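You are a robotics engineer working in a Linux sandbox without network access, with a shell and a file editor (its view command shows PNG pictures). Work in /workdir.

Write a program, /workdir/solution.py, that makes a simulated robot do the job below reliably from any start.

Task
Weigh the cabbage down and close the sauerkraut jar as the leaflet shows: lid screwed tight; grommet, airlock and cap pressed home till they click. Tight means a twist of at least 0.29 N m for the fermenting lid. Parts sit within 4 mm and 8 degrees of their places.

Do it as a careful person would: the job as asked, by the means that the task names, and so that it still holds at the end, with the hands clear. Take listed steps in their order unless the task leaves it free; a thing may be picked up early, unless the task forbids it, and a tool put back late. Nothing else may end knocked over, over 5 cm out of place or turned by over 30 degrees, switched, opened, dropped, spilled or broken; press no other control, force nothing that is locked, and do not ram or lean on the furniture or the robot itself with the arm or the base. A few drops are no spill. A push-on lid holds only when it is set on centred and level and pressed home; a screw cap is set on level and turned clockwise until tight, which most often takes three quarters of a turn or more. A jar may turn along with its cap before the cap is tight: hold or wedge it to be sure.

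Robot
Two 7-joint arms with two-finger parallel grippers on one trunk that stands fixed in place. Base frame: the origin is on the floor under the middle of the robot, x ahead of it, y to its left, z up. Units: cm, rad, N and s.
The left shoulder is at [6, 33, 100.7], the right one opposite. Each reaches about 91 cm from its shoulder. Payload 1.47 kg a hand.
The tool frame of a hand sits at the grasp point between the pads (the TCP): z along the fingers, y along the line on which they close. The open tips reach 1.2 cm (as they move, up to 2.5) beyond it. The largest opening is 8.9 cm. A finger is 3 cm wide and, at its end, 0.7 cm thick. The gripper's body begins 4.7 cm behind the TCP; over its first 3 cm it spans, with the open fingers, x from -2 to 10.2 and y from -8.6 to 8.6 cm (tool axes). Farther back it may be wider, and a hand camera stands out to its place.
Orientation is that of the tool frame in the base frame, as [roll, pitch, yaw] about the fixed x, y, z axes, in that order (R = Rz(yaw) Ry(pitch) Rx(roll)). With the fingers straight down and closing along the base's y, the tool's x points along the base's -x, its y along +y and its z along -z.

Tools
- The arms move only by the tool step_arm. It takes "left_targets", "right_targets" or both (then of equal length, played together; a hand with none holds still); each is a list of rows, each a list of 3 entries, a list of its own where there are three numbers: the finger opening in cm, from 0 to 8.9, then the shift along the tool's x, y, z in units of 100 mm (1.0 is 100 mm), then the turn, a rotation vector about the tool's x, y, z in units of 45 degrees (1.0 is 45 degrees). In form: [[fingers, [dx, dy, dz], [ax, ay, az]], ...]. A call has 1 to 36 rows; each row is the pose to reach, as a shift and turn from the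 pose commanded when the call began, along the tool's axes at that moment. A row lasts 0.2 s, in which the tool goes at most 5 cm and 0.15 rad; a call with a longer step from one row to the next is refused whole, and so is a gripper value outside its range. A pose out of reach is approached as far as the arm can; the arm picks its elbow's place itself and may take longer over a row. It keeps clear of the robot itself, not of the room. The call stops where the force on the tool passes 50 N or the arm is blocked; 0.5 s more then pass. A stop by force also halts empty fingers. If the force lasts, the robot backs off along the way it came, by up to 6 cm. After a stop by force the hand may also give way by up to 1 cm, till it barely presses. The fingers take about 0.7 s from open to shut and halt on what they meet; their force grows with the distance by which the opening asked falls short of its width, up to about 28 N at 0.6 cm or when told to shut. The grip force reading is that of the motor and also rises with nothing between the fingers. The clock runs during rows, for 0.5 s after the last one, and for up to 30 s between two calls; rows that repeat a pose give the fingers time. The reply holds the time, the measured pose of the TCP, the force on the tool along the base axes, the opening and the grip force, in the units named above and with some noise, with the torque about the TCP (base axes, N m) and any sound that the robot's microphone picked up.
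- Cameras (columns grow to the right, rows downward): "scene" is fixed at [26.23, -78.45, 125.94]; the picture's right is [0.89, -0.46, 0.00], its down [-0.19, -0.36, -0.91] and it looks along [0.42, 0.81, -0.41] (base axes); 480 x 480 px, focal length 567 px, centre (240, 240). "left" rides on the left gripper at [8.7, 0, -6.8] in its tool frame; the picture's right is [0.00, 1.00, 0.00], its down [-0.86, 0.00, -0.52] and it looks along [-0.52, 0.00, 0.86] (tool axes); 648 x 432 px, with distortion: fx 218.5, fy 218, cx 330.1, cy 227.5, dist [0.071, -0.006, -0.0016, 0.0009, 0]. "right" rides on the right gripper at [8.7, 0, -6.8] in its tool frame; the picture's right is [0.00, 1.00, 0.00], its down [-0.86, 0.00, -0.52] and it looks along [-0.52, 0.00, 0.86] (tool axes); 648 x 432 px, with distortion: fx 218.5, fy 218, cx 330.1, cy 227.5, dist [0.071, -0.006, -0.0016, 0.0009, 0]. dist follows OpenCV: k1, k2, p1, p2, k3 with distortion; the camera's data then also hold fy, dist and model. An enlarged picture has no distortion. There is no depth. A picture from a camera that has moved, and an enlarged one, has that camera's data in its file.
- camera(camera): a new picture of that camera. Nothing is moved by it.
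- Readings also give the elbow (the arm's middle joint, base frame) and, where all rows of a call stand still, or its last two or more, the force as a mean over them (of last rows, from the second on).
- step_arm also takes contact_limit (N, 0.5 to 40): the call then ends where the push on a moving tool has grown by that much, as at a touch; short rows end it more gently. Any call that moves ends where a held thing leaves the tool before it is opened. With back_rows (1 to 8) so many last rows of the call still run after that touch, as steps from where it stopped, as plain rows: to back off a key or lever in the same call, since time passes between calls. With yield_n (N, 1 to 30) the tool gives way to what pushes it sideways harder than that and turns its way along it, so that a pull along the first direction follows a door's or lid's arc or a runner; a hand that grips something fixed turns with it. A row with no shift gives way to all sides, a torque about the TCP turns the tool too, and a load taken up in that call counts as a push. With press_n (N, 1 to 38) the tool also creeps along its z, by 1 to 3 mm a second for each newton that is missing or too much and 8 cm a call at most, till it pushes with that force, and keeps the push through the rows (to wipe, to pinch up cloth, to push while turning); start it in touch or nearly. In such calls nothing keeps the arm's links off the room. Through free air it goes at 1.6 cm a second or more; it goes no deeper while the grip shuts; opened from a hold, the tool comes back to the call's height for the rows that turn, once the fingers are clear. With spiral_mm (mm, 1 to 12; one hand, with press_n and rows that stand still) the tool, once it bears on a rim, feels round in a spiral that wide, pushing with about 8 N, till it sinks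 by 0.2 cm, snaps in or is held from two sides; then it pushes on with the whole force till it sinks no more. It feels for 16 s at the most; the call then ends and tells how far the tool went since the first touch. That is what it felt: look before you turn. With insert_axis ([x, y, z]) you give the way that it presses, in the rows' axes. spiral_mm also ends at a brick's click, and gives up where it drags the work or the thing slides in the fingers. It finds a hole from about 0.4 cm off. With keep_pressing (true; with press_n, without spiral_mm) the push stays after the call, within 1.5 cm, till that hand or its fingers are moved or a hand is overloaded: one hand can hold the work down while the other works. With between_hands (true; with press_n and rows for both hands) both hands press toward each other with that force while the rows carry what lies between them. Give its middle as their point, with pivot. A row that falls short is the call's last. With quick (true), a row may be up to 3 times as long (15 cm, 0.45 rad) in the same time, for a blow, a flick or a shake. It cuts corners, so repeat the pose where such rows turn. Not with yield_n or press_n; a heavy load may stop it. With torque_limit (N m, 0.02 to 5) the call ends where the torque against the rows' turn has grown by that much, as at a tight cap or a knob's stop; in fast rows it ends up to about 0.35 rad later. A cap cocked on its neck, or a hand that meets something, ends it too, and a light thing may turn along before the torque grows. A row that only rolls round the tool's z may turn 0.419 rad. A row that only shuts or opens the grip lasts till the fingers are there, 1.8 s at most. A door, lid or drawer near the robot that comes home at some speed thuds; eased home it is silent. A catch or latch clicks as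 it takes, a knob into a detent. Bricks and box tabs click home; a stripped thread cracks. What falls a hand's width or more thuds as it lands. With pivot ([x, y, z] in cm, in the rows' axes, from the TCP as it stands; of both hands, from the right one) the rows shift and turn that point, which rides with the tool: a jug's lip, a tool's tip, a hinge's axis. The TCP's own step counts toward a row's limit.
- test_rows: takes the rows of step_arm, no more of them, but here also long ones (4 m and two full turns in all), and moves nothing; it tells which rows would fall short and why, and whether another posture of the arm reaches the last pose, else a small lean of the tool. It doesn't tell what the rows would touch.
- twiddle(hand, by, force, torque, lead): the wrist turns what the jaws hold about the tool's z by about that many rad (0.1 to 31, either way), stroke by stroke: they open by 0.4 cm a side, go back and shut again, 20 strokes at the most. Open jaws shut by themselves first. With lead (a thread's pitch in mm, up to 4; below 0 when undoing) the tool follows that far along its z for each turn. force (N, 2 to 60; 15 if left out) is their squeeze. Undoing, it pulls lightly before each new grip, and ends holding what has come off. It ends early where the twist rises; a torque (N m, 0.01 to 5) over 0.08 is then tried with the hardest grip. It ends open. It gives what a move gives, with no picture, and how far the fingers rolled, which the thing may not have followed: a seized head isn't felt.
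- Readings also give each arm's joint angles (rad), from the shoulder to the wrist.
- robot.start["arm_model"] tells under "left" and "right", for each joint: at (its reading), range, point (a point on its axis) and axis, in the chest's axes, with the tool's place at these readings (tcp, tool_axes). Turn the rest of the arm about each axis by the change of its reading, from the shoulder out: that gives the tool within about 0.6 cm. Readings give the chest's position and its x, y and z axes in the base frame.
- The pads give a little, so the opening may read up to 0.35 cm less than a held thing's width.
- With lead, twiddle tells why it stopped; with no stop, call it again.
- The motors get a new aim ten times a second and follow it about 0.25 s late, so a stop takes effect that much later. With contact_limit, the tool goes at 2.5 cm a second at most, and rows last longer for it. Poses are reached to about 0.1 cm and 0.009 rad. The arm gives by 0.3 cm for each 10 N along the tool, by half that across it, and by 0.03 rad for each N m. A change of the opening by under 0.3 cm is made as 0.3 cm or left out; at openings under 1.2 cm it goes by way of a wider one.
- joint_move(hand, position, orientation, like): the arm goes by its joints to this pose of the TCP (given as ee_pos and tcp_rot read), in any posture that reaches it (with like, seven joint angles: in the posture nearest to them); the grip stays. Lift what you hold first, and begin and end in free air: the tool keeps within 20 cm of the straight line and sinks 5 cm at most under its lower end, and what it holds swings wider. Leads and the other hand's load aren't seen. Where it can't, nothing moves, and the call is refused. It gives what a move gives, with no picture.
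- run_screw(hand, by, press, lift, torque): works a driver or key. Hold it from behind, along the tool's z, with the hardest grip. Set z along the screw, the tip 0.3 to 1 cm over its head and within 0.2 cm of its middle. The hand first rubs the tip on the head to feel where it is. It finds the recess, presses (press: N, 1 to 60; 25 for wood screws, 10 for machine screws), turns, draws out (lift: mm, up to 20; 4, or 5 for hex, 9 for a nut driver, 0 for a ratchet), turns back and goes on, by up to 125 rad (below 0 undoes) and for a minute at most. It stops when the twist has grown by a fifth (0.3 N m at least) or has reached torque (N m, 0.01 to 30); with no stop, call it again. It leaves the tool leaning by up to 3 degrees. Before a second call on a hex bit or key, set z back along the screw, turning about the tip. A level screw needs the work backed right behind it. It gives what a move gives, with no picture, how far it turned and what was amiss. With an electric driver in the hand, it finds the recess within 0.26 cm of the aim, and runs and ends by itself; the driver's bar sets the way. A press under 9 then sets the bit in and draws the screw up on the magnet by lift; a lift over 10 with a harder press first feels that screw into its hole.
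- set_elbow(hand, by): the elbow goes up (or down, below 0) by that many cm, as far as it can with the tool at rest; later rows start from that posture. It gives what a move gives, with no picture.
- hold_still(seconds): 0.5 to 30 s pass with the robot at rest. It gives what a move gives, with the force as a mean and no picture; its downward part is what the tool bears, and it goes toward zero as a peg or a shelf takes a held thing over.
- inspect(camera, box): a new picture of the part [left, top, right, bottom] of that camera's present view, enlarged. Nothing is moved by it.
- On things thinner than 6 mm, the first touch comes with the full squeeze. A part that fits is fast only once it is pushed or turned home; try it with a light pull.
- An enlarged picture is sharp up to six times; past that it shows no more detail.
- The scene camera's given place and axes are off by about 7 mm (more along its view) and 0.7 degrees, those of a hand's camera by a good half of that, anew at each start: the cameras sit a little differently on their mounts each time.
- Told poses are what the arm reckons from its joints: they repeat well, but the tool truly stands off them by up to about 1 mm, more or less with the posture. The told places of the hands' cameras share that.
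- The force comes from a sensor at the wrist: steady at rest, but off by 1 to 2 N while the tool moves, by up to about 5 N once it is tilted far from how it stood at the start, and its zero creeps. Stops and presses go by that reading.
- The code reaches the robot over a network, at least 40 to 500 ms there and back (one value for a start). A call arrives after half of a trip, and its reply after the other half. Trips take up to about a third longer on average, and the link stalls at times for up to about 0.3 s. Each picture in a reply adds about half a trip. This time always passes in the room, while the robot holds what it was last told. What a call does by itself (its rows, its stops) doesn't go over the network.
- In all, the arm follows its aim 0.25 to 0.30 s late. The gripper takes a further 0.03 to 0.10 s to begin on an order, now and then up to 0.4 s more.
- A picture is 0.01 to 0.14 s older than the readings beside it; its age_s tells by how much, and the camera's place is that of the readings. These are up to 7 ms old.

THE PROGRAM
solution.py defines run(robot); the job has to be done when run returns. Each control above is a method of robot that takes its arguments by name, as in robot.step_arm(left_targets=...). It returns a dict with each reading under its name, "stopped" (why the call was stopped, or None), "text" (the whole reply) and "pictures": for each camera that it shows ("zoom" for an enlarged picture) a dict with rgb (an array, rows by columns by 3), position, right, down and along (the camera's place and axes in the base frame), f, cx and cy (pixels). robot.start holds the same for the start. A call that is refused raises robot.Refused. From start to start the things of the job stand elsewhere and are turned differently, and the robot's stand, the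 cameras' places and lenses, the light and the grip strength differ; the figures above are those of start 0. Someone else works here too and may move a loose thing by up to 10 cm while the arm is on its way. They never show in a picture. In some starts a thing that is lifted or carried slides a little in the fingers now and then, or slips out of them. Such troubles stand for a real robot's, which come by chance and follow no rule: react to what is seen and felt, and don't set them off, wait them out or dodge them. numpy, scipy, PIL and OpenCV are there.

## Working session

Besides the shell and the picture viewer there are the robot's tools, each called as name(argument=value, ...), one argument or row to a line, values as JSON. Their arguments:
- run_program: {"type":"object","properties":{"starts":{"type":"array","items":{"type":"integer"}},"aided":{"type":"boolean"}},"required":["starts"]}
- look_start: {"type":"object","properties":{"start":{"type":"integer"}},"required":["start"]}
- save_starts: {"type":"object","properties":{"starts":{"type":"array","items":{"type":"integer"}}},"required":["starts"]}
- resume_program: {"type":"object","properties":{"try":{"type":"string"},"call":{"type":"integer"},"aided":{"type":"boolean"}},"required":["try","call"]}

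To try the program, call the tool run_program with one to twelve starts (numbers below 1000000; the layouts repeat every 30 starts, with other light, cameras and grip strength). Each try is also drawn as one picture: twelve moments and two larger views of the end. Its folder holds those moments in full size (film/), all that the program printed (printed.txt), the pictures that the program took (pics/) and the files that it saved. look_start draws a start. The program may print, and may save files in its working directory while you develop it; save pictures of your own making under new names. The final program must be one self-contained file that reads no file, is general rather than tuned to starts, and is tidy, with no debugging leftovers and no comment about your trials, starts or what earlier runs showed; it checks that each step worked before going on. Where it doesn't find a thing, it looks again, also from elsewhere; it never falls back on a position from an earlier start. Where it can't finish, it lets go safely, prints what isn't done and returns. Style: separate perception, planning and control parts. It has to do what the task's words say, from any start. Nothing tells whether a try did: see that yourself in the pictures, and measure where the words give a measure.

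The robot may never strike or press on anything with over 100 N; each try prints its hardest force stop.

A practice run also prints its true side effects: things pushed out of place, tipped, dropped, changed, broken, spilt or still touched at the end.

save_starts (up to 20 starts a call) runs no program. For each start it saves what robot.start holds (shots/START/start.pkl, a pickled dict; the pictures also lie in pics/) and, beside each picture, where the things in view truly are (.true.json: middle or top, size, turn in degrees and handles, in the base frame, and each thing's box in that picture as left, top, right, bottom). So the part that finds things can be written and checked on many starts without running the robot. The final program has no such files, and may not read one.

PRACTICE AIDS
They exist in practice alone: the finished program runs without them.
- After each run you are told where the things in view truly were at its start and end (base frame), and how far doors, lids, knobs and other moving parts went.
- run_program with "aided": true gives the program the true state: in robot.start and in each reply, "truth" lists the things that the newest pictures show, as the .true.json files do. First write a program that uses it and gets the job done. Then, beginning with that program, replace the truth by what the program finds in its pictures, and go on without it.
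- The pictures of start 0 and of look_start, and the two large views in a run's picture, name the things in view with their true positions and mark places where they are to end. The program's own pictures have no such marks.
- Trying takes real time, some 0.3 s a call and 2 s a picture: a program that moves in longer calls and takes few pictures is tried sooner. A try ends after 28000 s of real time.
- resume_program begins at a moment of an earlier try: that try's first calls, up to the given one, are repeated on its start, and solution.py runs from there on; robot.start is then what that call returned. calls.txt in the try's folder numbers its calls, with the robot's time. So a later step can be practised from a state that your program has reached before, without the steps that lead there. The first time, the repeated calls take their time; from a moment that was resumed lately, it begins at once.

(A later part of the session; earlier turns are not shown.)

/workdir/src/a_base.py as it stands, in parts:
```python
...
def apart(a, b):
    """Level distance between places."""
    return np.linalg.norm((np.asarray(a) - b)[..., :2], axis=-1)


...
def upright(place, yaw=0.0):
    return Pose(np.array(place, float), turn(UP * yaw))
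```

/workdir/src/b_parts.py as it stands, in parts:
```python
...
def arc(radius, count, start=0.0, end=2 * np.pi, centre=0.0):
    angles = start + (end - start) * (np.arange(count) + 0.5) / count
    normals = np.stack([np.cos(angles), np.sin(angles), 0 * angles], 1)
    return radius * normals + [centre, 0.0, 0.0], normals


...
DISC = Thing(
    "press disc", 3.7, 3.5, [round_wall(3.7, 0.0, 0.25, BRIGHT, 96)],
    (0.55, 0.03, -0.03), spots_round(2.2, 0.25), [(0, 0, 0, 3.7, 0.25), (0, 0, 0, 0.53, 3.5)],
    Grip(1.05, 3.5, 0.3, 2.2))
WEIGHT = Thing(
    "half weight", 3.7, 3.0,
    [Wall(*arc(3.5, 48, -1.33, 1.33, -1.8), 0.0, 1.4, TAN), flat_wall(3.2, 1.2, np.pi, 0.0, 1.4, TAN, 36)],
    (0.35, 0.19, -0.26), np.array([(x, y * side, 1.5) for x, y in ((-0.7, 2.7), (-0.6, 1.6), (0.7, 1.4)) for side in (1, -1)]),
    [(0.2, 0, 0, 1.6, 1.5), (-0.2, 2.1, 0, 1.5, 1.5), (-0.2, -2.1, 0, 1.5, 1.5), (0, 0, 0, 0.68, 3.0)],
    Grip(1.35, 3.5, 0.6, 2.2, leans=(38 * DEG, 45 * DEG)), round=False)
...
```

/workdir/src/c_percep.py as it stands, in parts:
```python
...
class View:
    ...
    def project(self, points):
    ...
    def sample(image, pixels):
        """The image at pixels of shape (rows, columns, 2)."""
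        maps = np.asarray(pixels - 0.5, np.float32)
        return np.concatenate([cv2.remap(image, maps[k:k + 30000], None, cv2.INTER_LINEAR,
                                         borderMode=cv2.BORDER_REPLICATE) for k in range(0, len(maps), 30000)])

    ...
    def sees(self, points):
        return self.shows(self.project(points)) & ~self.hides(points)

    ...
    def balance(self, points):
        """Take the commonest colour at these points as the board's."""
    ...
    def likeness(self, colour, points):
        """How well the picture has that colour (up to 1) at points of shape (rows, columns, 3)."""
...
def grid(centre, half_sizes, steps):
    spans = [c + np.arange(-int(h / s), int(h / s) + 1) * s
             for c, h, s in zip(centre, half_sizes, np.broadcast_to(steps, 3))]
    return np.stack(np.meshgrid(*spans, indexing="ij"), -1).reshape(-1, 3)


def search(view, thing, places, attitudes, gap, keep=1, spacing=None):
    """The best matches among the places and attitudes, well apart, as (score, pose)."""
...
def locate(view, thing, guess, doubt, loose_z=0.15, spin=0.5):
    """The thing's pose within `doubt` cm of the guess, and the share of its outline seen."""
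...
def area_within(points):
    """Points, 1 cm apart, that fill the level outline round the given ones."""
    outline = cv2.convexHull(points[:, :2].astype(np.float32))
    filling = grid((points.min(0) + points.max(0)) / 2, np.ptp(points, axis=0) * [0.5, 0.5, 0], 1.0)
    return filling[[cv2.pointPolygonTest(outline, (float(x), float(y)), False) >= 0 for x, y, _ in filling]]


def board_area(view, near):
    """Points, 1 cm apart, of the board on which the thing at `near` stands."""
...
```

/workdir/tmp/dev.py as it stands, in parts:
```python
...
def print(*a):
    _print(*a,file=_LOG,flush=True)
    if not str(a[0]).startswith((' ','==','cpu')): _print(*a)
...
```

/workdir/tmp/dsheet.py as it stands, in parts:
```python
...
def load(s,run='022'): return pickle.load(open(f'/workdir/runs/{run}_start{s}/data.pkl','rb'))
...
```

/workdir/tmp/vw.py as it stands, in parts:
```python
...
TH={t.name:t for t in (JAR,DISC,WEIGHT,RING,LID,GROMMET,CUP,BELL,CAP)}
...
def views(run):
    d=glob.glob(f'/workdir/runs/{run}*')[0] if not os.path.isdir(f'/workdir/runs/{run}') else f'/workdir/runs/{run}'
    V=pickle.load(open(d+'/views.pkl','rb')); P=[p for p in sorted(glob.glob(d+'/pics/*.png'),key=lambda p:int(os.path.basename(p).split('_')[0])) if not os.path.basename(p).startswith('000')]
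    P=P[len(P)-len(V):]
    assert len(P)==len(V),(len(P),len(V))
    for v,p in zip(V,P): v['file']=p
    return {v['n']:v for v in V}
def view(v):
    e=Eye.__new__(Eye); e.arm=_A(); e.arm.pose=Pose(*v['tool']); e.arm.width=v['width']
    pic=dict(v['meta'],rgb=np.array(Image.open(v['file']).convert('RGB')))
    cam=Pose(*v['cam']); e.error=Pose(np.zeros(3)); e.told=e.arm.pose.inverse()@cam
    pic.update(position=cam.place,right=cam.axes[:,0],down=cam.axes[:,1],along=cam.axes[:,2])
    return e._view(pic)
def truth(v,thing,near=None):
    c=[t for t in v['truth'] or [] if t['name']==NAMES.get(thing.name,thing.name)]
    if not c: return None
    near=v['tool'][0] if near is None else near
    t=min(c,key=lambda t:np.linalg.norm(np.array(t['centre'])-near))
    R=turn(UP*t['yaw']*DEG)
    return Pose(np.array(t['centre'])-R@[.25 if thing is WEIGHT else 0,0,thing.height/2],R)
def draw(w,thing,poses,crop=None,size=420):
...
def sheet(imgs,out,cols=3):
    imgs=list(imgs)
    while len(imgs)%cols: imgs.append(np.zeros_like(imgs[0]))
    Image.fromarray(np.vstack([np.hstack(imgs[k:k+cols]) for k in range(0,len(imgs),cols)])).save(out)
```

run_program(
  starts=[42,43,44,45,46,47,48,49],
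  aided=true,
)

```text
start 42: the program ran to its end; ended at 728 s after 354 calls; force stops 0; side effects: none; picture: runs/048_start42/film.png
truly, at the start (base frame, cm): press disc middle [62.5, 3.5, 76.7], turned -90.0 degrees; half weight middle [62.5, 12.4, 76.5], turned -90.0 degrees; half weight middle [73.0, 12.4, 76.5], turned -90.0 degrees; sealing ring middle [62.5, -7.6, 75.4], turned -90.0 degrees; float bell middle [60.0, -29.0, 76.5], turned -90.0 degrees; fermenting lid middle [62.5, -19.8, 76.6], turned -90.0 degrees; rubber grommet middle [74.0, -25.0, 77.4], turned -90.0 degrees; airlock cup middle [74.0, -30.8, 78.9], turned -90.0 degrees; dust cap middle [66.5, -31.2, 75.6], turned -90.0 degrees
truly, at the end (base frame, cm): press disc middle [81.6, -8.9, 85.3], turned -88.0 degrees; half weight middle [81.7, -6.8, 85.4], turned 88.0 degrees; half weight middle [81.5, -10.9, 85.4], turned -94.0 degrees; sealing ring middle [81.5, -9.0, 87.3], turned -95.0 degrees; float bell middle [81.5, -9.0, 93.1], turned -91.0 degrees; fermenting lid middle [81.5, -9.0, 88.0], turned 160.0 degrees; rubber grommet middle [81.5, -9.0, 89.7], turned -59.0 degrees; airlock cup middle [81.5, -9.0, 92.2], turned -85.0 degrees; dust cap middle [81.5, -9.0, 95.5], turned -88.0 degrees; slate slab middle [73.5, -9.0, 75.7], turned -90.0 degrees; sauerkraut jar middle [81.5, -9.0, 81.3], turned -94.0 degrees
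Trying again: the press disc slipped out of the fingers.
Trying again: the half weight slipped out of the fingers.
The lid is tight; it bore 0.43 N m.
Trying again: the dust cap slipped out of the fingers.
The jar is closed.

start 43: the program ran to its end; ended at 871 s after 439 calls; force stops 0; side effects: none; picture: runs/048_start43/film.png
truly, at the start (base frame, cm): press disc middle [62.5, 3.5, 76.7], turned -90.0 degrees; half weight middle [62.5, 12.4, 76.5], turned -90.0 degrees; half weight middle [73.0, 12.4, 76.5], turned -90.0 degrees; sealing ring middle [62.5, -7.6, 75.4], turned -90.0 degrees; float bell middle [60.0, -29.0, 76.5], turned -90.0 degrees; fermenting lid middle [62.5, -19.8, 76.6], turned -90.0 degrees; rubber grommet middle [74.0, -25.0, 77.4], turned -90.0 degrees; airlock cup middle [74.0, -30.8, 78.9], turned -90.0 degrees; dust cap middle [66.5, -31.2, 75.6], turned -90.0 degrees; slate slab middle [73.5, -9.0, 75.7], turned -90.0 degrees; sauerkraut jar middle [81.5, -9.0, 81.3], turned -90.0 degrees
truly, at the end (base frame, cm): press disc middle [81.6, -9.0, 85.3], turned -82.0 degrees; half weight middle [81.6, -6.8, 85.4], turned 88.0 degrees; half weight middle [81.3, -11.1, 85.4], turned -95.0 degrees; sealing ring middle [81.5, -9.0, 87.3], turned -92.0 degrees; float bell middle [81.4, -9.0, 93.1], turned -61.0 degrees; fermenting lid middle [81.5, -9.0, 88.0], turned 176.0 degrees; rubber grommet middle [81.5, -9.0, 89.7], turned -63.0 degrees; airlock cup middle [81.5, -9.0, 92.2], turned 111.0 degrees; dust cap middle [81.5, -9.0, 95.5], turned -90.0 degrees; slate slab middle [73.5, -9.0, 75.7], turned -90.0 degrees; sauerkraut jar middle [81.5, -9.0, 81.3], turned -94.0 degrees
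Trying again: the press disc slipped out of the fingers.
Trying again: the lid slipped out of the fingers.
The lid is tight; it bore 0.48 N m.
Trying again: the grommet slipped out of the fingers.
Trying again: the airlock cup slipped out of the fingers.
The airlock cup does not sit right yet.
Trying again: the float bell slipped out of the fingers.
The jar is closed.

start 44: the program ran to its end; ended at 719 s after 408 calls; force stops 0; side effects: none; picture: runs/048_start44/film.png
truly, at the start (base frame, cm): press disc middle [62.5, 3.5, 76.7], turned -90.0 degrees; half weight middle [62.5, 12.4, 76.5], turned -90.0 degrees; half weight middle [73.0, 12.4, 76.5], turned -90.0 degrees; sealing ring middle [62.5, -7.6, 75.4], turned -90.0 degrees; float bell middle [60.0, -29.0, 76.5], turned -90.0 degrees; fermenting lid middle [62.5, -19.8, 76.6], turned -90.0 degrees; rubber grommet middle [74.0, -25.0, 77.4], turned -90.0 degrees; airlock cup middle [74.0, -30.8, 78.9], turned -90.0 degrees; dust cap middle [66.5, -31.2, 75.6], turned -90.0 degrees
truly, at the end (base frame, cm): press disc middle [81.6, -9.1, 85.3], turned -99.0 degrees; half weight middle [81.8, -7.0, 85.4], turned 88.0 degrees; half weight middle [81.3, -11.1, 85.4], turned -94.0 degrees; sealing ring middle [81.4, -9.1, 87.3], turned -89.0 degrees; float bell middle [81.5, -9.1, 93.1], turned -91.0 degrees; fermenting lid middle [81.5, -9.0, 88.0], turned 172.0 degrees; rubber grommet middle [81.5, -9.0, 89.6], turned -62.0 degrees; airlock cup middle [81.5, -9.0, 92.2], turned -43.0 degrees; dust cap middle [81.5, -9.0, 95.5], turned -90.0 degrees; slate slab middle [73.5, -9.0, 75.7], turned -90.0 degrees; sauerkraut jar middle [81.5, -9.0, 81.3], turned -94.0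 degrees
Trying again: the press disc slipped out of the fingers.
Trying again: the sealing ring slipped out of the fingers.
The lid is tight; it bore 0.42 N m.
Trying again: the grommet slipped out of the fingers.
Trying again: the airlock cup slipped out of the fingers.
The jar is closed.

start 45: the program ran to its end; ended at 194 s after 81 calls; force stops 0; side effects: none; picture: runs/048_start45/film.png
truly, at the start (base frame, cm): press disc middle [62.5, 3.5, 76.7], turned -90.0 degrees; half weight middle [62.5, 12.4, 76.5], turned -90.0 degrees; half weight middle [73.0, 12.4, 76.5], turned -90.0 degrees; sealing ring middle [62.5, -7.6, 75.4], turned -90.0 degrees; float bell middle [60.0, -29.0, 76.5], turned -90.0 degrees; fermenting lid middle [62.5, -19.8, 76.6], turned -90.0 degrees; rubber grommet middle [74.0, -25.0, 77.4], turned -90.0 degrees; airlock cup middle [74.0, -30.8, 78.9], turned -90.0 degrees; dust cap middle [66.5, -31.2, 75.6], turned -90.0 degrees
truly, at the end (base frame, cm): press disc middle [62.5, 3.5, 76.7], turned -90.0 degrees; half weight middle [62.5, 12.4, 76.5], turned -90.0 degrees; half weight middle [73.0, 12.4, 76.5], turned -90.0 degrees; sealing ring middle [62.5, -7.6, 75.4], turned -90.0 degrees; float bell middle [60.0, -29.0, 76.5], turned -90.0 degrees; fermenting lid middle [62.5, -19.8, 76.6], turned -90.0 degrees; rubber grommet middle [74.0, -25.0, 77.4], turned -90.0 degrees; airlock cup middle [74.0, -30.9, 78.9], turned -88.0 degrees; dust cap middle [66.5, -31.2, 75.6], turned -90.0 degrees; slate slab middle [73.5, -9.0, 75.7], turned -90.0 degrees; sauerkraut jar middle [81.5, -9.0, 81.3], turned -90.0 degrees
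Not finished: the hand camera could not be calibrated. Not fitted: press disc, half weight, half weight, sealing ring, lid, grommet, airlock cup, float bell, dust cap.

start 46: the program ran to its end; ended at 184 s after 86 calls; force stops 0; side effects: none; picture: runs/048_start46/film.png
truly, at the start (base frame, cm): press disc middle [62.5, 3.5, 76.7], turned -90.0 degrees; half weight middle [62.5, 12.4, 76.5], turned -90.0 degrees; half weight middle [73.0, 12.4, 76.5], turned -90.0 degrees; sealing ring middle [62.5, -7.6, 75.4], turned -90.0 degrees; float bell middle [60.0, -29.0, 76.5], turned -90.0 degrees; fermenting lid middle [62.5, -19.8, 76.6], turned -90.0 degrees; rubber grommet middle [74.0, -25.0, 77.4], turned -90.0 degrees; airlock cup middle [74.0, -30.8, 78.9], turned -90.0 degrees; dust cap middle [66.5, -31.2, 75.6], turned -90.0 degrees
truly, at the end (base frame, cm): press disc middle [81.5, -9.0, 85.3], turned -90.0 degrees; half weight middle [62.5, 12.4, 76.5], turned -90.0 degrees; half weight middle [83.7, 2.2, 76.5], turned -100.0 degrees; sealing ring middle [62.5, -7.6, 75.4], turned -90.0 degrees; float bell middle [60.0, -29.0, 76.5], turned -90.0 degrees; fermenting lid middle [62.5, -19.8, 76.6], turned -90.0 degrees; rubber grommet middle [74.0, -25.0, 77.4], turned -90.0 degrees; airlock cup middle [74.0, -30.8, 78.9], turned -90.0 degrees; dust cap middle [66.5, -31.2, 75.6], turned -90.0 degrees; slate slab middle [73.5, -9.0, 75.7], turned -90.0 degrees; sauerkraut jar middle [81.5, -9.0, 81.3], turned -90.0 degrees
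Trying again: the half weight slipped out of the fingers.
Trying again: the half weight is no longer between the fingers.
Not finished: the half weight cannot be reached. Not fitted: half weight, half weight, sealing ring, lid, grommet, airlock cup, float bell, dust cap.

start 47: the program ran to its end; ended at 734 s after 337 calls; force stops 0; side effects: none; picture: runs/048_start47/film.png
truly, at the start (base frame, cm): press disc middle [62.5, 3.5, 76.7], turned -90.0 degrees; half weight middle [62.5, 12.4, 76.5], turned -90.0 degrees; half weight middle [73.0, 12.4, 76.5], turned -90.0 degrees; sealing ring middle [62.5, -7.6, 75.4], turned -90.0 degrees; float bell middle [60.0, -29.0, 76.5], turned -90.0 degrees; fermenting lid middle [62.5, -19.8, 76.6], turned -90.0 degrees; rubber grommet middle [74.0, -25.0, 77.4], turned -90.0 degrees; airlock cup middle [74.0, -30.8, 78.9], turned -90.0 degrees; dust cap middle [66.5, -31.2, 75.6], turned -90.0 degrees
truly, at the end (base frame, cm): press disc middle [66.3, -11.5, 76.5], turned -39.0 degrees; half weight middle [81.6, -7.1, 85.1], turned 85.0 degrees; half weight middle [81.3, -11.1, 85.1], turned -94.0 degrees; sealing ring middle [81.4, -9.0, 87.3], turned -93.0 degrees; float bell middle [81.5, -9.2, 93.1], turned -85.0 degrees; fermenting lid middle [81.5, -9.0, 88.0], turned 172.0 degrees; rubber grommet middle [81.5, -9.0, 89.7], turned -62.0 degrees; airlock cup middle [81.5, -9.0, 92.2], turned -90.0 degrees; dust cap middle [81.5, -9.0, 95.5], turned -90.0 degrees; slate slab middle [73.5, -9.0, 75.7], turned -90.0 degrees; sauerkraut jar middle [81.5, -9.0, 81.3], turned -94.0 degrees
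Trying again: the press disc slipped out of the fingers.
The half weight does not sit right yet.
The lid is tight; it bore 0.42 N m.
Trying again: the grommet slipped out of the fingers.
The jar is closed.

start 48: the program ran to its end; ended at 612 s after 297 calls; force stops 0; side effects: none; picture: runs/048_start48/film.png
truly, at the start (base frame, cm): press disc middle [62.5, 3.5, 76.7], turned -90.0 degrees; half weight middle [62.5, 12.4, 76.5], turned -90.0 degrees; half weight middle [73.0, 12.4, 76.5], turned -90.0 degrees; sealing ring middle [62.5, -7.6, 75.4], turned -90.0 degrees; float bell middle [60.0, -29.0, 76.5], turned -90.0 degrees; fermenting lid middle [62.5, -19.8, 76.6], turned -90.0 degrees; rubber grommet middle [74.0, -25.0, 77.4], turned -90.0 degrees; airlock cup middle [74.0, -30.8, 78.9], turned -90.0 degrees; dust cap middle [66.5, -31.2, 75.6], turned -90.0 degrees
truly, at the end (base frame, cm): press disc middle [81.5, -9.1, 85.3], turned -94.0 degrees; half weight middle [81.6, -6.9, 85.4], turned 85.0 degrees; half weight middle [81.3, -11.1, 85.4], turned -94.0 degrees; sealing ring middle [81.4, -9.0, 87.3], turned -88.0 degrees; float bell middle [60.0, -29.0, 76.5], turned -90.0 degrees; fermenting lid middle [81.5, -9.0, 88.0], turned 88.0 degrees; rubber grommet middle [76.9, -15.2, 75.9], turned -54.0 degrees; airlock cup middle [74.0, -30.8, 78.9], turned -90.0 degrees; dust cap middle [66.5, -31.2, 75.6], turned -90.0 degrees; slate slab middle [73.5, -9.0, 75.7], turned -90.0 degrees; sauerkraut jar middle [81.5, -9.0, 81.3], turned -94.0 degrees
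The sealing ring has caught on the rim; lining it up again.
Trying again: the lid slipped out of the fingers.
The lid does not sit right yet.
The lid has caught on the rim; lining it up again.
The lid is tight; it bore 0.48 N m.
Trying again: the grommet slipped out of the fingers.
The grommet does not sit right yet.
Not finished: the grommet cannot be reached. Not fitted: grommet, airlock cup, float bell, dust cap.

start 49: the program ran to its end; ended at 1301 s after 707 calls; force stops 0; side effects: none; picture: runs/048_start49/film.png
truly, at the start (base frame, cm): press disc middle [62.5, 3.5, 76.7], turned -90.0 degrees; half weight middle [62.5, 12.4, 76.5], turned -90.0 degrees; half weight middle [73.0, 12.4, 76.5], turned -90.0 degrees; sealing ring middle [62.5, -7.6, 75.4], turned -90.0 degrees; float bell middle [60.0, -29.0, 76.5], turned -90.0 degrees; fermenting lid middle [62.5, -19.8, 76.6], turned -90.0 degrees; rubber grommet middle [74.0, -25.0, 77.4], turned -90.0 degrees; airlock cup middle [74.0, -30.8, 78.9], turned -90.0 degrees; dust cap middle [66.5, -31.2, 75.6], turned -90.0 degrees
truly, at the end (base frame, cm): press disc middle [81.7, -9.0, 85.3], turned -94.0 degrees; half weight middle [81.5, -6.9, 85.4], turned 87.0 degrees; half weight middle [81.4, -11.1, 85.4], turned -93.0 degrees; sealing ring middle [81.5, -9.1, 87.3], turned -99.0 degrees; float bell middle [81.4, -9.1, 93.1], turned -18.0 degrees; fermenting lid middle [81.5, -9.0, 88.0], turned 174.0 degrees; rubber grommet middle [81.5, -9.1, 89.6], turned -57.0 degrees; airlock cup middle [81.5, -9.1, 92.2], turned -90.0 degrees; dust cap middle [81.5, -9.1, 95.5], turned -90.0 degrees; slate slab middle [73.5, -9.0, 75.7], turned -90.0 degrees;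 sauerkraut jar middle [81.5, -9.0, 81.3], turned -93.0 degrees
Trying again: the sealing ring slipped out of the fingers.
The sealing ring does not sit right yet.
Trying again: the sealing ring is no longer between the fingers.
Trying again: the sealing ring is no longer between the fingers.
Trying again: the sealing ring is no longer between the fingers.
The sealing ring has caught on the rim; lining it up again.
The sealing ring has caught on the rim; lining it up again.
The sealing ring has caught on the rim; lining it up again.
The sealing ring has caught on the rim; lining it up again.
The sealing ring has caught on the rim; lining it up again.
The sealing ring has caught on the rim; lining it up again.
Trying again: the sealing ring does not go in.
The sealing ring does not sit right yet.
Trying again: the lid slipped out of the fingers.
The lid is tight; it bore 0.42 N m.
Trying again: the float bell slipped out of the fingers.
Trying again: the hand did not get where it was sent.
Trying again: the hand did not get where it was sent.
Trying again: the float bell is no longer between the fingers.
Trying again: the hand did not get where it was sent.
The jar is closed.
```

```bash
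cd /workdir; python3 tmp/an2.py 048; echo; sed 's/  */ /g' runs/048_start45/log.txt | cut -c1-150 | grep -v "sight" | head -20; grep sight runs/048_start45/log.txt | head -6 | sed 's/  */ /g' | cut -c1-130; echo; sed -n '/DRILL drop press/,/== fit half/p' runs/048_start47/log.txt | sed 's/  */ /g' | cut -c1-150
```

```text
## 048_start42 
  [39] DRILL drop press disc at [81.5 -9.06 89.15]:
  [71] ['stopped in row 21 (right hand): the held thing left the tool'] : S([62.22 11.44 76.65] tilt 1.0 sc0.95 T0) pick
  [308] ['stopped in row 5 (right hand): the held thing left the tool'] : S([ 67.31 -29.58 75.61] tilt 1.2 sc0.82 T0) pick
## 048_start43 
  [36] DRILL drop press disc at [62.45 3.57 77.94]: S([62.47 3.63 76.85] tilt 1.3 sc0.89 T0) pick
  [162] DRILL drop lid at [ 74.19 -12.43 89.35]: S([ 72.13 -14.  76.68] tilt 0.4 sc0.97 T0) pick
  [266] DRILL drop grommet at [81.42 -8.86 90.61]:
  [295] DRILL drop airlock cup at [ 77.5 -10.39 92.52]: {nosit} S([ 63.24 -17.36 76.8 ] tilt 89.3 sc0.95 T90) TIP89->0 U S([ 74.04 -30.71 79.02] tilt 0.2 sc0.74 T0) pick
  [373] DRILL drop float bell at [ 59.9 -28.93 77.98]: S([ 60.04 -28.72 76.5 ] tilt 0.5 sc0.93 T0) pick
## 048_start44 
  [37] DRILL drop press disc at [71.49 -1.86 87.46]: S([69.58 0.74 76.74] tilt 1.7 sc0.90 T0) pick
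  [144] DRILL drop sealing ring at [ 71.83 -11.26 88.97]: S([68.77 -9.25 75.39] tilt 0.6 sc0.92 T0) pick
  [269] DRILL drop grommet at [81.56 -9.05 89.9 ]:
  [292] DRILL drop airlock cup at [ 76.96 -16.13 89.5 ]: S([ 69.19 -16.62 76.67] tilt 90.8 sc0.93 T90) TIP91->0 U S([ 73.97 -30.91 78.92] tilt 0.4 sc0.81 T0) pick
## 048_start45 
  !! Not finished: the hand camera could not be calibrated. 
## 048_start46 
  [59] DRILL drop half weight at [77.11 -1.54 89.06]: S([76.27 1.16 76.45] tilt 0.8 sc0.88 T0) {the half weight is no longer b}
  !! Not finished: the half weight cannot be reached. 
## 048_start47 
  [35] DRILL drop press disc at [ 78.2 -10.92 89.6 ]:
  [231] DRILL drop grommet at [81.56 -9.05 90.04]:
## 048_start48 
  [149] DRILL drop lid at [ 78.15 -10.23 89.66]: {nosit} S([ 53.27 -11.02 76.17] tilt 9.1 sc0.79 T9) pick {caught}
  [276] DRILL drop grommet at [ 77.5 -11.67 91.46]: {nosit} S([ 76.96 -15.21 76.01] tilt 2.1 sc0.92 T0)
  !! Not finished: the grommet cannot be reached. 
## 048_start49 
  [126] DRILL drop sealing ring at [81.51 -8.99 88.65]: {nosit} {the sealing ring is no longer } {the sealing ring is no longer } {the sealing ring is no longer } pick {caught} {caught} {caught} {caught} {caught} {caught} {the sealing ring does not go i} {nosit} pick
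  [266] DRILL drop lid at [81.51 -9.01 88.65]:
  [406] DRILL drop float bell at [ 74. -14.89 93.76]: S([ 75.79 -16.81 76.18] tilt 89.1 sc0.91 T89) TIP89->0 TIP89->89 S([ 64.13 -20.2  76.16] tilt 89.3 sc0.87 T89) TIP89->0 U REF/LEANT REF/LEANT U REF/LEANT REF/LEANT {the hand did not get where it } U U S([ 64.15 -20.21 76.18] tilt 89.3 sc0.96 T89) TIP89->0 U REF/LEANT REF/LEANT U REF/LEANT REF/LEANT {the hand did not get where it } U REF/LEANT REF/LEANT U {the float bell is no longer be} S([ 70.03 -11.32 76.2 ] tilt 89.7 sc0.85 T89) TIP90->0 TIP90->90 S([ 64.16 -20.19 76.17] tilt 88.7 sc0.86 T89) TIP89->0 U REF/LEANT REF/LEANT U REF/LEANT REF/LEANT {the hand did not get where it } U REF/LEANT REF/LEANT U REF/LEANT REF/LEANT U S([61.24 -1.08 76.17] tilt 89.4 sc0.93 T90) TIP89->0 U S([ 64.1 -20.04 76.46] tilt 0.4 sc0.93 T0) pick

 drill ['half weight', 'sealing ring', 'lid', 'grommet', 'airlock cup', 'float bell', 'dust cap']
 mount miss 0.092 6 (np.float64(75.24372280216723), 3.0) [ 62.55 -19.83 75.07]
 [26] measure lid [ 62.47 -19.76 75.04] s 1.00 d [ 0.03 0.01 -0.03] tilt 0.0 err [-0.03 0.04 0.04] Ttilt 0
 mount miss 0.078 6 (np.float64(75.06514027186759), 3.0) [ 62.53 -19.83 75.16]
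 [44] measure lid [ 62.47 -19.78 75.03] s 1.00 d [ 0.03 -0. -0.13] tilt 0.0 err [-0.03 0.02 0.03] Ttilt 0
 mount miss 0.061 6 (np.float64(75.16248266405219), 3.0) [ 62.54 -19.83 75.12]
 [62] measure lid [ 62.48 -19.8 75.06] s 1.00 d [ 0.03 0.01 -0.07] tilt 0.0 err [-0.02 0. 0.06] Ttilt 0
 mount miss 0.091 6 (np.float64(75.1241558511651), 3.0) [ 62.53 -19.82 75.1 ]
 [80] measure lid [ 62.44 -19.79 75.04] s 1.00 d [ 0.03 0.02 -0.06] tilt 0.0 err [-0.06 0.01 0.04] Ttilt 0
Not finished: the hand camera could not be calibrated. Not fitted: press disc, half weight, half weight, sealing ring, lid, grommet, airlock cup, floa
cpu 11 s
 [10] sight lid [ 62.43 -19.8 75.13] s 0.74 d [ 0.07 -0.06 -0.11] tilt 0.0 err [-0.07 0. 0.13] Ttilt 0
 [12] sight lid [ 62.46 -19.79 75.05] s 0.87 d [ 0.03 0. -0.08] tilt 0.0 err [-0.04 0.01 0.05] Ttilt 0
 [14] sight lid [ 62.48 -19.91 75.03] s 0.91 d [ 0.02 -0.12 -0.02] tilt 0.0 err [-0.02 -0.11 0.03] Ttilt 0
 [16] sight lid [ 62.45 -19.79 75.01] s 0.91 d [-0.02 0.13 -0.02] tilt 0.0 err [-0.05 0.01 0.01] Ttilt 0
 [18] sight lid [ 62.55 -19.7 75.06] s 0.90 d [0.09 0.09 0.05] tilt 0.0 err [0.05 0.1 0.06] Ttilt 0
 [20] sight lid [ 62.45 -19.77 75.1 ] s 0.87 d [-0.1 -0.07 0.04] tilt 0.0 err [-0.05 0.03 0.1 ] Ttilt 0

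 [35] DRILL drop press disc at [ 78.2 -10.92 89.6 ]
Trying again: the press disc slipped out of the fingers.
 [39] misfit ss disc [81.48 -8.94 83.76] s 0.48 d [-0.11 0.14 0.03] tilt 0.0 err [14.08 3.26 9.01] Ttilt 136
== fit half weight t 111.6 call 39
```

```bash
cd /workdir; grep -v "sight" runs/048_start45/log.txt | grep "\[" | head -3; sed -n 20,27p runs/048_start45/calls.txt; cat > tmp/t33.py <<'E'
exec(open('/workdir/tmp/vw.py').read())
V=views('048_start45'); print([(n,v['who']) for n,v in V.items()][:12])
im=[]
v=V[4]; w=view(v); img=np.clip(w.rgb-12,0,255).astype(np.uint8).copy()
b=board_area(w,np.array([62.5,-19.8,75.1])); print(len(b),b.min(0),b.max(0))
for p in w.project(b): cv2.circle(img,(int(p[0]),int(p[1])),0,(0,255,0),-1)
im.append(cv2.resize(img[:,108:540],(440,440)))
f=Image.open(sorted(glob.glob('/workdir/runs/048_start45/film/*'))[4]).convert('RGB').resize((440,440)); im.append(np.array(f))
V=views('048_start47'); w=view(V[39]); im.append(draw(w,DISC,[upright([81.48,-8.94,83.76])],crop=2,size=440))
sheet(im,'tmp/o.png')
print(ls:=os.listdir('/workdir/runs/048_start45/film'))
E
python3 tmp/t33.py; grep -h "misfit" runs/04[578]*/log.txt | awk '{for(i=1;i<=NF;i++) if($i=="s"){print $3,$4,$(i+1)}}' | sed 's/\[[0-9. ]*//' | awk '{k=$1; v=$NF; a[k]=a[k]" "v} END{for(k in a) print k,a[k]}' | python3 -c "
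import sys
for l in sys.stdin:
    p=l.split(); print(p[0],len(p)-1,sorted(p[1:])[:9])"
```

```text
   drill ['half weight', 'sealing ring', 'lid', 'grommet', 'airlock cup', 'float bell', 'dust cap']
   mount miss 0.092 6 (np.float64(75.24372280216723), 3.0) [ 62.55 -19.83  75.07]
   [26] measure     lid     [ 62.47 -19.76  75.04] s 1.00 d [ 0.03  0.01 -0.03] tilt 0.0 err [-0.03  0.04  0.04] Ttilt 0
20 46.5 s inspect
21 52.9 s step_arm
22 56.8 s step_arm
23 58.0 s step_arm
24 63.8 s step_arm
25 64.1 s camera
26 64.9 s inspect
27 67.3 s step_arm
[(4, 'survey'), (6, 'survey'), (8, 'survey'), (10, 'sight'), (12, 'sight'), (14, 'sight'), (16, 'sight'), (18, 'sight'), (20, 'sight'), (25, 'find'), (26, 'measure'), (28, 'sight')]
4267 [ 51.  -61.8  75.1] [99.  40.2 75.1]
['11_194s.png', '09_149s.png', '03_53s.png', '04_64s.png', '01_13s.png', '05_80s.png', '02_33s.png', '00_0s.png', '08_130s.png', '07_113s.png', '06_100s.png', '10_179s.png']
weight 79 ['weight', 'weight', 'weight', 'weight', 'weight', 'weight', 'weight', 'weight', 'weight']
lid 20 ['lid', 'lid', 'lid', 'lid', 'lid', 'lid', 'lid', 'lid', 'lid']
at 18 ['0.98', '0.98', '1.00', '1.00', '1.00', '1.00', '1.00', '1.00', '1.00']
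ng 22 ['0.23', '0.62', '0.75', '0.78', '0.80', '0.80', '0.82', '0.82', '0.83']
ock 19 ['0.00', '0.89', '0.90', '0.92', '0.93', '0.97', '0.97', '0.97', '1.00']
ss 21 ['0.48', '0.90', '0.92', '0.92', '0.96', '0.97', '0.97', '1.00', '1.00']
ust 18 ['0.94', '0.97', '0.99', '1.00', '1.00', '1.00', '1.00', '1.00', '1.00']
grommet 19 ['grommet', 'grommet', 'grommet', 'grommet', 'grommet', 'grommet', 'grommet', 'grommet', 'grommet']
```

View /workdir/tmp/o.png

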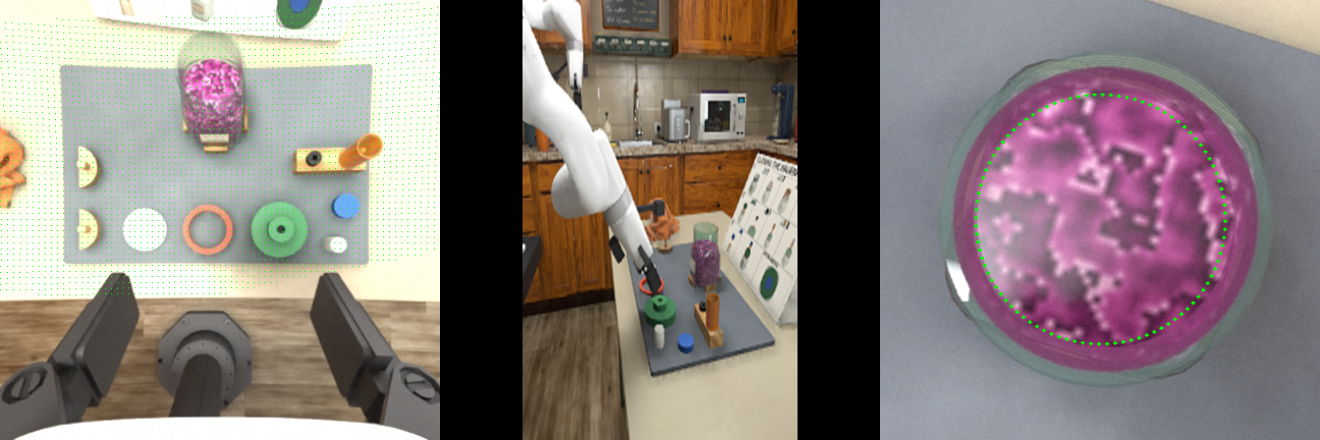

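```bash
cd /workdir; sed -n '/DRILL drop float/,/did not get/p' runs/048_start49/log.txt | sed 's/  */ /g' | grep -v CONTACT | cut -c1-230 | head -24; python3 - <<'E'
import pickle,numpy as np
s=pickle.load(open('/workdir/shots/0/start.pkl','rb')); m=s['arm_model']['right']
np.set_printoptions(precision=2,suppress=True)
print(np.array(m['range']).tolist())
E
for f in runs/03*/log.txt runs/04[0578]*/log.txt; do grep -B1 "no longer between" $f | grep pick_up | sed 's/  */ /g; s/tilt.*err/err/' | cut -c1-110| sed "s|^|$(echo $f | cut -c6-16)|"; done | grep -v "048_start49"
```

```text
 [406] DRILL drop float bell at [ 74. -14.89 93.76]
Trying again: the float bell slipped out of the fingers.
 [420] STUDY float bell mid [ 75.79 -16.81 76.18] tilt 89.1 az -3 score 0.91 open -0.25 err [ 0.09 -0.11 -0.02] Ttilt 89
 TIP float bell 89->0 w 2.4 h 0 lean 55 -> h 90 lean -34 spot [ 64.03 -20.1 75.05] drop 0.68 merit 5.0 cpu 0.2
 TIP float bell 89->89 w 3.0 h -93 lean -10 -> h 90 lean -10 spot [ 64.03 -20.1 75.05] drop -0.00 merit 3.0 cpu 0.4
 [423] take w 3.0 f 19.8 q [0.16 1.11 0.03 0.88 0.15 1.12 1.72]
 [429] lower left 0.02 foot [ 65.51 -20.05 76.1 ]
 [441] STUDY float bell mid [ 64.13 -20.2 76.16] tilt 89.3 az -180 score 0.87 open -0.01 err [ 0.13 -0.1 -0.04] Ttilt 89
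 TIP float bell 89->0 w 2.4 h 0 lean 60 -> h 70 lean -29 spot [ 64.03 -20.1 75.05] drop 0.53 merit 5.4 cpu 0.3
 [444] take w 2.41 f 16.7 q [ 0.61 0.81 -0.27 2.31 0.31 -0.94 0.19]
 UNWIND from [ 0.63 0.71 -0.28 2.36 0.32 -0.89 0.16]
 REFUSED joint_move it found no way there; nothing moved [1.021, -0.368, -0.457, 2.374, 1.642, -0.4, -1.607]
 REFUSED joint_move it found no way there; nothing moved [1.021, -0.367, -0.457, 2.374, 1.641, -0.4, -1.606]
 [449] unwind [ 2.29 -0.45 -1.61 1.58 2.42 -1.07 -2.6 ]
 [450] ['right hand out of reach, approached as far as the arm can: row 10 (row 10: joint 6, 7 at its end (1 is at the shoulder); short by 1.1 cm and 0.07 rad)'] z 102.61
 [451] ['right hand out of reach, approached as far as the arm can: row 1 (row 1: joint 6, 7 at its end (1 is at the shoulder); short by 1.0 cm and 0.052 rad)'] z 102.55
 UNWIND from [ 2.93 -0.99 -1.76 0.87 2.12 -1.65 -3.05]
 [452] ['right hand out of reach, approached as far as the arm can: row 4 (row 4: joint 6, 7 at its end (1 is at the shoulder); short by 2.4 cm and 0.0 rad)'] z 107.94
 REFUSED joint_move it found no way there; nothing moved [2.78, -0.815, -1.761, 1.016, 2.292, -1.656, -3.06]
 REFUSED joint_move it found no way there; nothing moved [2.78, -0.815, -1.761, 1.014, 2.292, -1.656, -3.06]
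 [455] unwind [ 1.26 -0.68 -0.87 2.37 1.96 -0.14 -2.46]
Trying again: the hand did not get where it was sent.
[[-3.05433, 3.05433], [-2.02458, 2.05949], [-3.05433, 3.05433], [-0.05236, 3.15905], [-3.05433, 3.05433], [-1.65806, 3.10669], [-3.05433, 3.05433]]
032_start10 [283] pick_up ng ring [ 81.54 -10.11 87.35] s 0.44 d [ 0.07 -0.33 -0.02] err [ 0.14 -0.41 -0.1 ] Ttilt 11
040_start18 [259] pick_up weight [70.85 -2.09 74.34] s 0.36 d [-0.28 -0.19 0.01] err [ 0.14 0.73 -0.36] Ttilt 126 Tyaw 11
040_start18 [288] pick_up weight [70.88 -2.11 74.4 ] s 0.38 d [-0.21 -0.22 0. ] err [ 0.17 0.71 -0.3 ] Ttilt 126 Tyaw 111
040_start18 [317] pick_up weight [70.92 -2.07 74.41] s 0.38 d [-0.17 -0.18 0.02] err [ 0.21 0.76 -0.29] Ttilt 126 Tyaw 11
045_start12 [73] pick_up weight [72.44 12.13 74.83] s 0.00 d [-0.4 -0.5 0. ] err [ 5.93 4.28 -0.17] Ttilt 0 Tyaw -94.0
048_start46 [78] pick_up weight [75.75 1.23 75.02] s 0.00 d [-0.5 0.1 0. ] err [-7.97 -1.22 0.02] Ttilt 0 Tyaw -100.0
```

```bash
cd /workdir; cat > tmp/t34.py <<'E'
exec(open('/workdir/tmp/vw.py').read())
import re,collections
def board2(view, near):
    view.balance(np.concatenate([arc(radius, 60)[0] + near for radius in (5.2, 5.8, 6.5)]))
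    points = grid(near, (60, 60, 0), 0.5).reshape(241, 241, 3)
    logs = view.sample(view.logs, view.project(points))
    steps = cv2.morphologyEx(logs, cv2.MORPH_GRADIENT, np.ones((3, 3))).max(-1)
    plain = (view.likeness((0, 0, 0), points) > 0.5) & (steps < STEP) & view.sees(points)
    _, patches = cv2.connectedComponents(cv2.morphologyEx(plain.astype(np.uint8), cv2.MORPH_OPEN, np.ones((3, 3))))
    touching = patches[(apart(points, near) < 9) & (patches > 0)]
    board = points[(apart(points, near) < 5) | (patches == np.bincount(touching).argmax() if len(touching) else False)]
    board=area_within(board); view.balance(board); return board
P=collections.defaultdict(list); N=collections.defaultdict(list); B=collections.defaultdict(list)
for d in sorted(glob.glob('/workdir/runs/04[578]*')+glob.glob('/workdir/runs/032*')):
    try: V=views(os.path.basename(d))
    except Exception as e: continue
    L=open(d+'/log.txt').read(); v=V[min(V)]; w=view(v)
    m=re.search(r'sight +lid +\[(.*?)\] s \S+ d \[(.*?)\]',L); near=np.array(m[1].split(),float)-np.array(m[2].split(),float)
    for STEP in (0.08,0.12,0.16):
        b=board2(w,near); B[STEP].append([len(b),*b.min(0)[:2],*b.max(0)[:2]])
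    if '04' not in d[-12:-8]: continue
    looks=[n for n,v in V.items() if v['who']=='look_at_jar']
    for m in re.finditer(r'\[(\d+)\] misfit +(.{7}) +\[(.*?)\] s (\S+) d \[(.*?)\].*?Ttilt (\d+)',L):
        th=next(t for t in TH.values() if t.name[-7:].strip()==m[2].strip()); n=int(m[1])
        if int(m[6])<3: P[th.name].append(float(m[4]))
        seat=np.array(m[3].split(),float)-np.array(m[5].split(),float); prev=[k for k in looks if k<n][-1]
        t=truth(V[prev],th,seat)
        if t is None or apart(t.place,seat)>(2 if th is WEIGHT else 5):
            N[th.name].append(locate(view(V[prev]),th,upright(seat,np.sign(seat[1]+9)*np.pi/2),.8,loose_z=.4)[1])
for k,b in B.items(): b=np.array(b); print(k,len(b),b.min(0),b.max(0))
for k in P: print(k,len(P[k]),np.sort(P[k])[:4],'absent',len(N[k]),np.sort(N[k])[::-1][:4])
E
python3 tmp/t34.py
```

```text
0.08 30 [103.    57.02 -34.64  69.49 -16.48] [1531.     59.1   -23.39   89.69   16.55]
0.12 30 [151.    56.43 -34.89  70.05 -15.99] [1659.     58.85  -29.75   89.79   17.09]
0.16 30 [172.    56.43 -34.89  70.58 -16.  ] [1683.     58.85  -30.     89.69   17.84]
press disc 20 [0.9  0.92 0.92 0.96] absent 21 [0.72 0.71 0.7  0.69]
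half weight 78 [0.86 0.87 0.87 0.88] absent 40 [0.6  0.56 0.43 0.42]
sealing ring 20 [0.23 0.75 0.78 0.8 ] absent 19 [0.45 0.33 0.33 0.31]
lid 19 [0.92 0.93 0.93 0.95] absent 20 [0.14 0.12 0.12 0.12]
grommet 19 [0.19 0.75 0.75 0.77] absent 19 [0.27 0.25 0.23 0.23]
airlock cup 18 [0.89 0.9  0.92 0.93] absent 19 [0. 0. 0. 0.]
float bell 18 [0.98 0.98 1.   1.  ] absent 18 [1. 1. 1. 1.]
dust cap 18 [0.94 0.97 0.99 1.  ] absent 18 [0.22 0.21 0.19 0.18]
```

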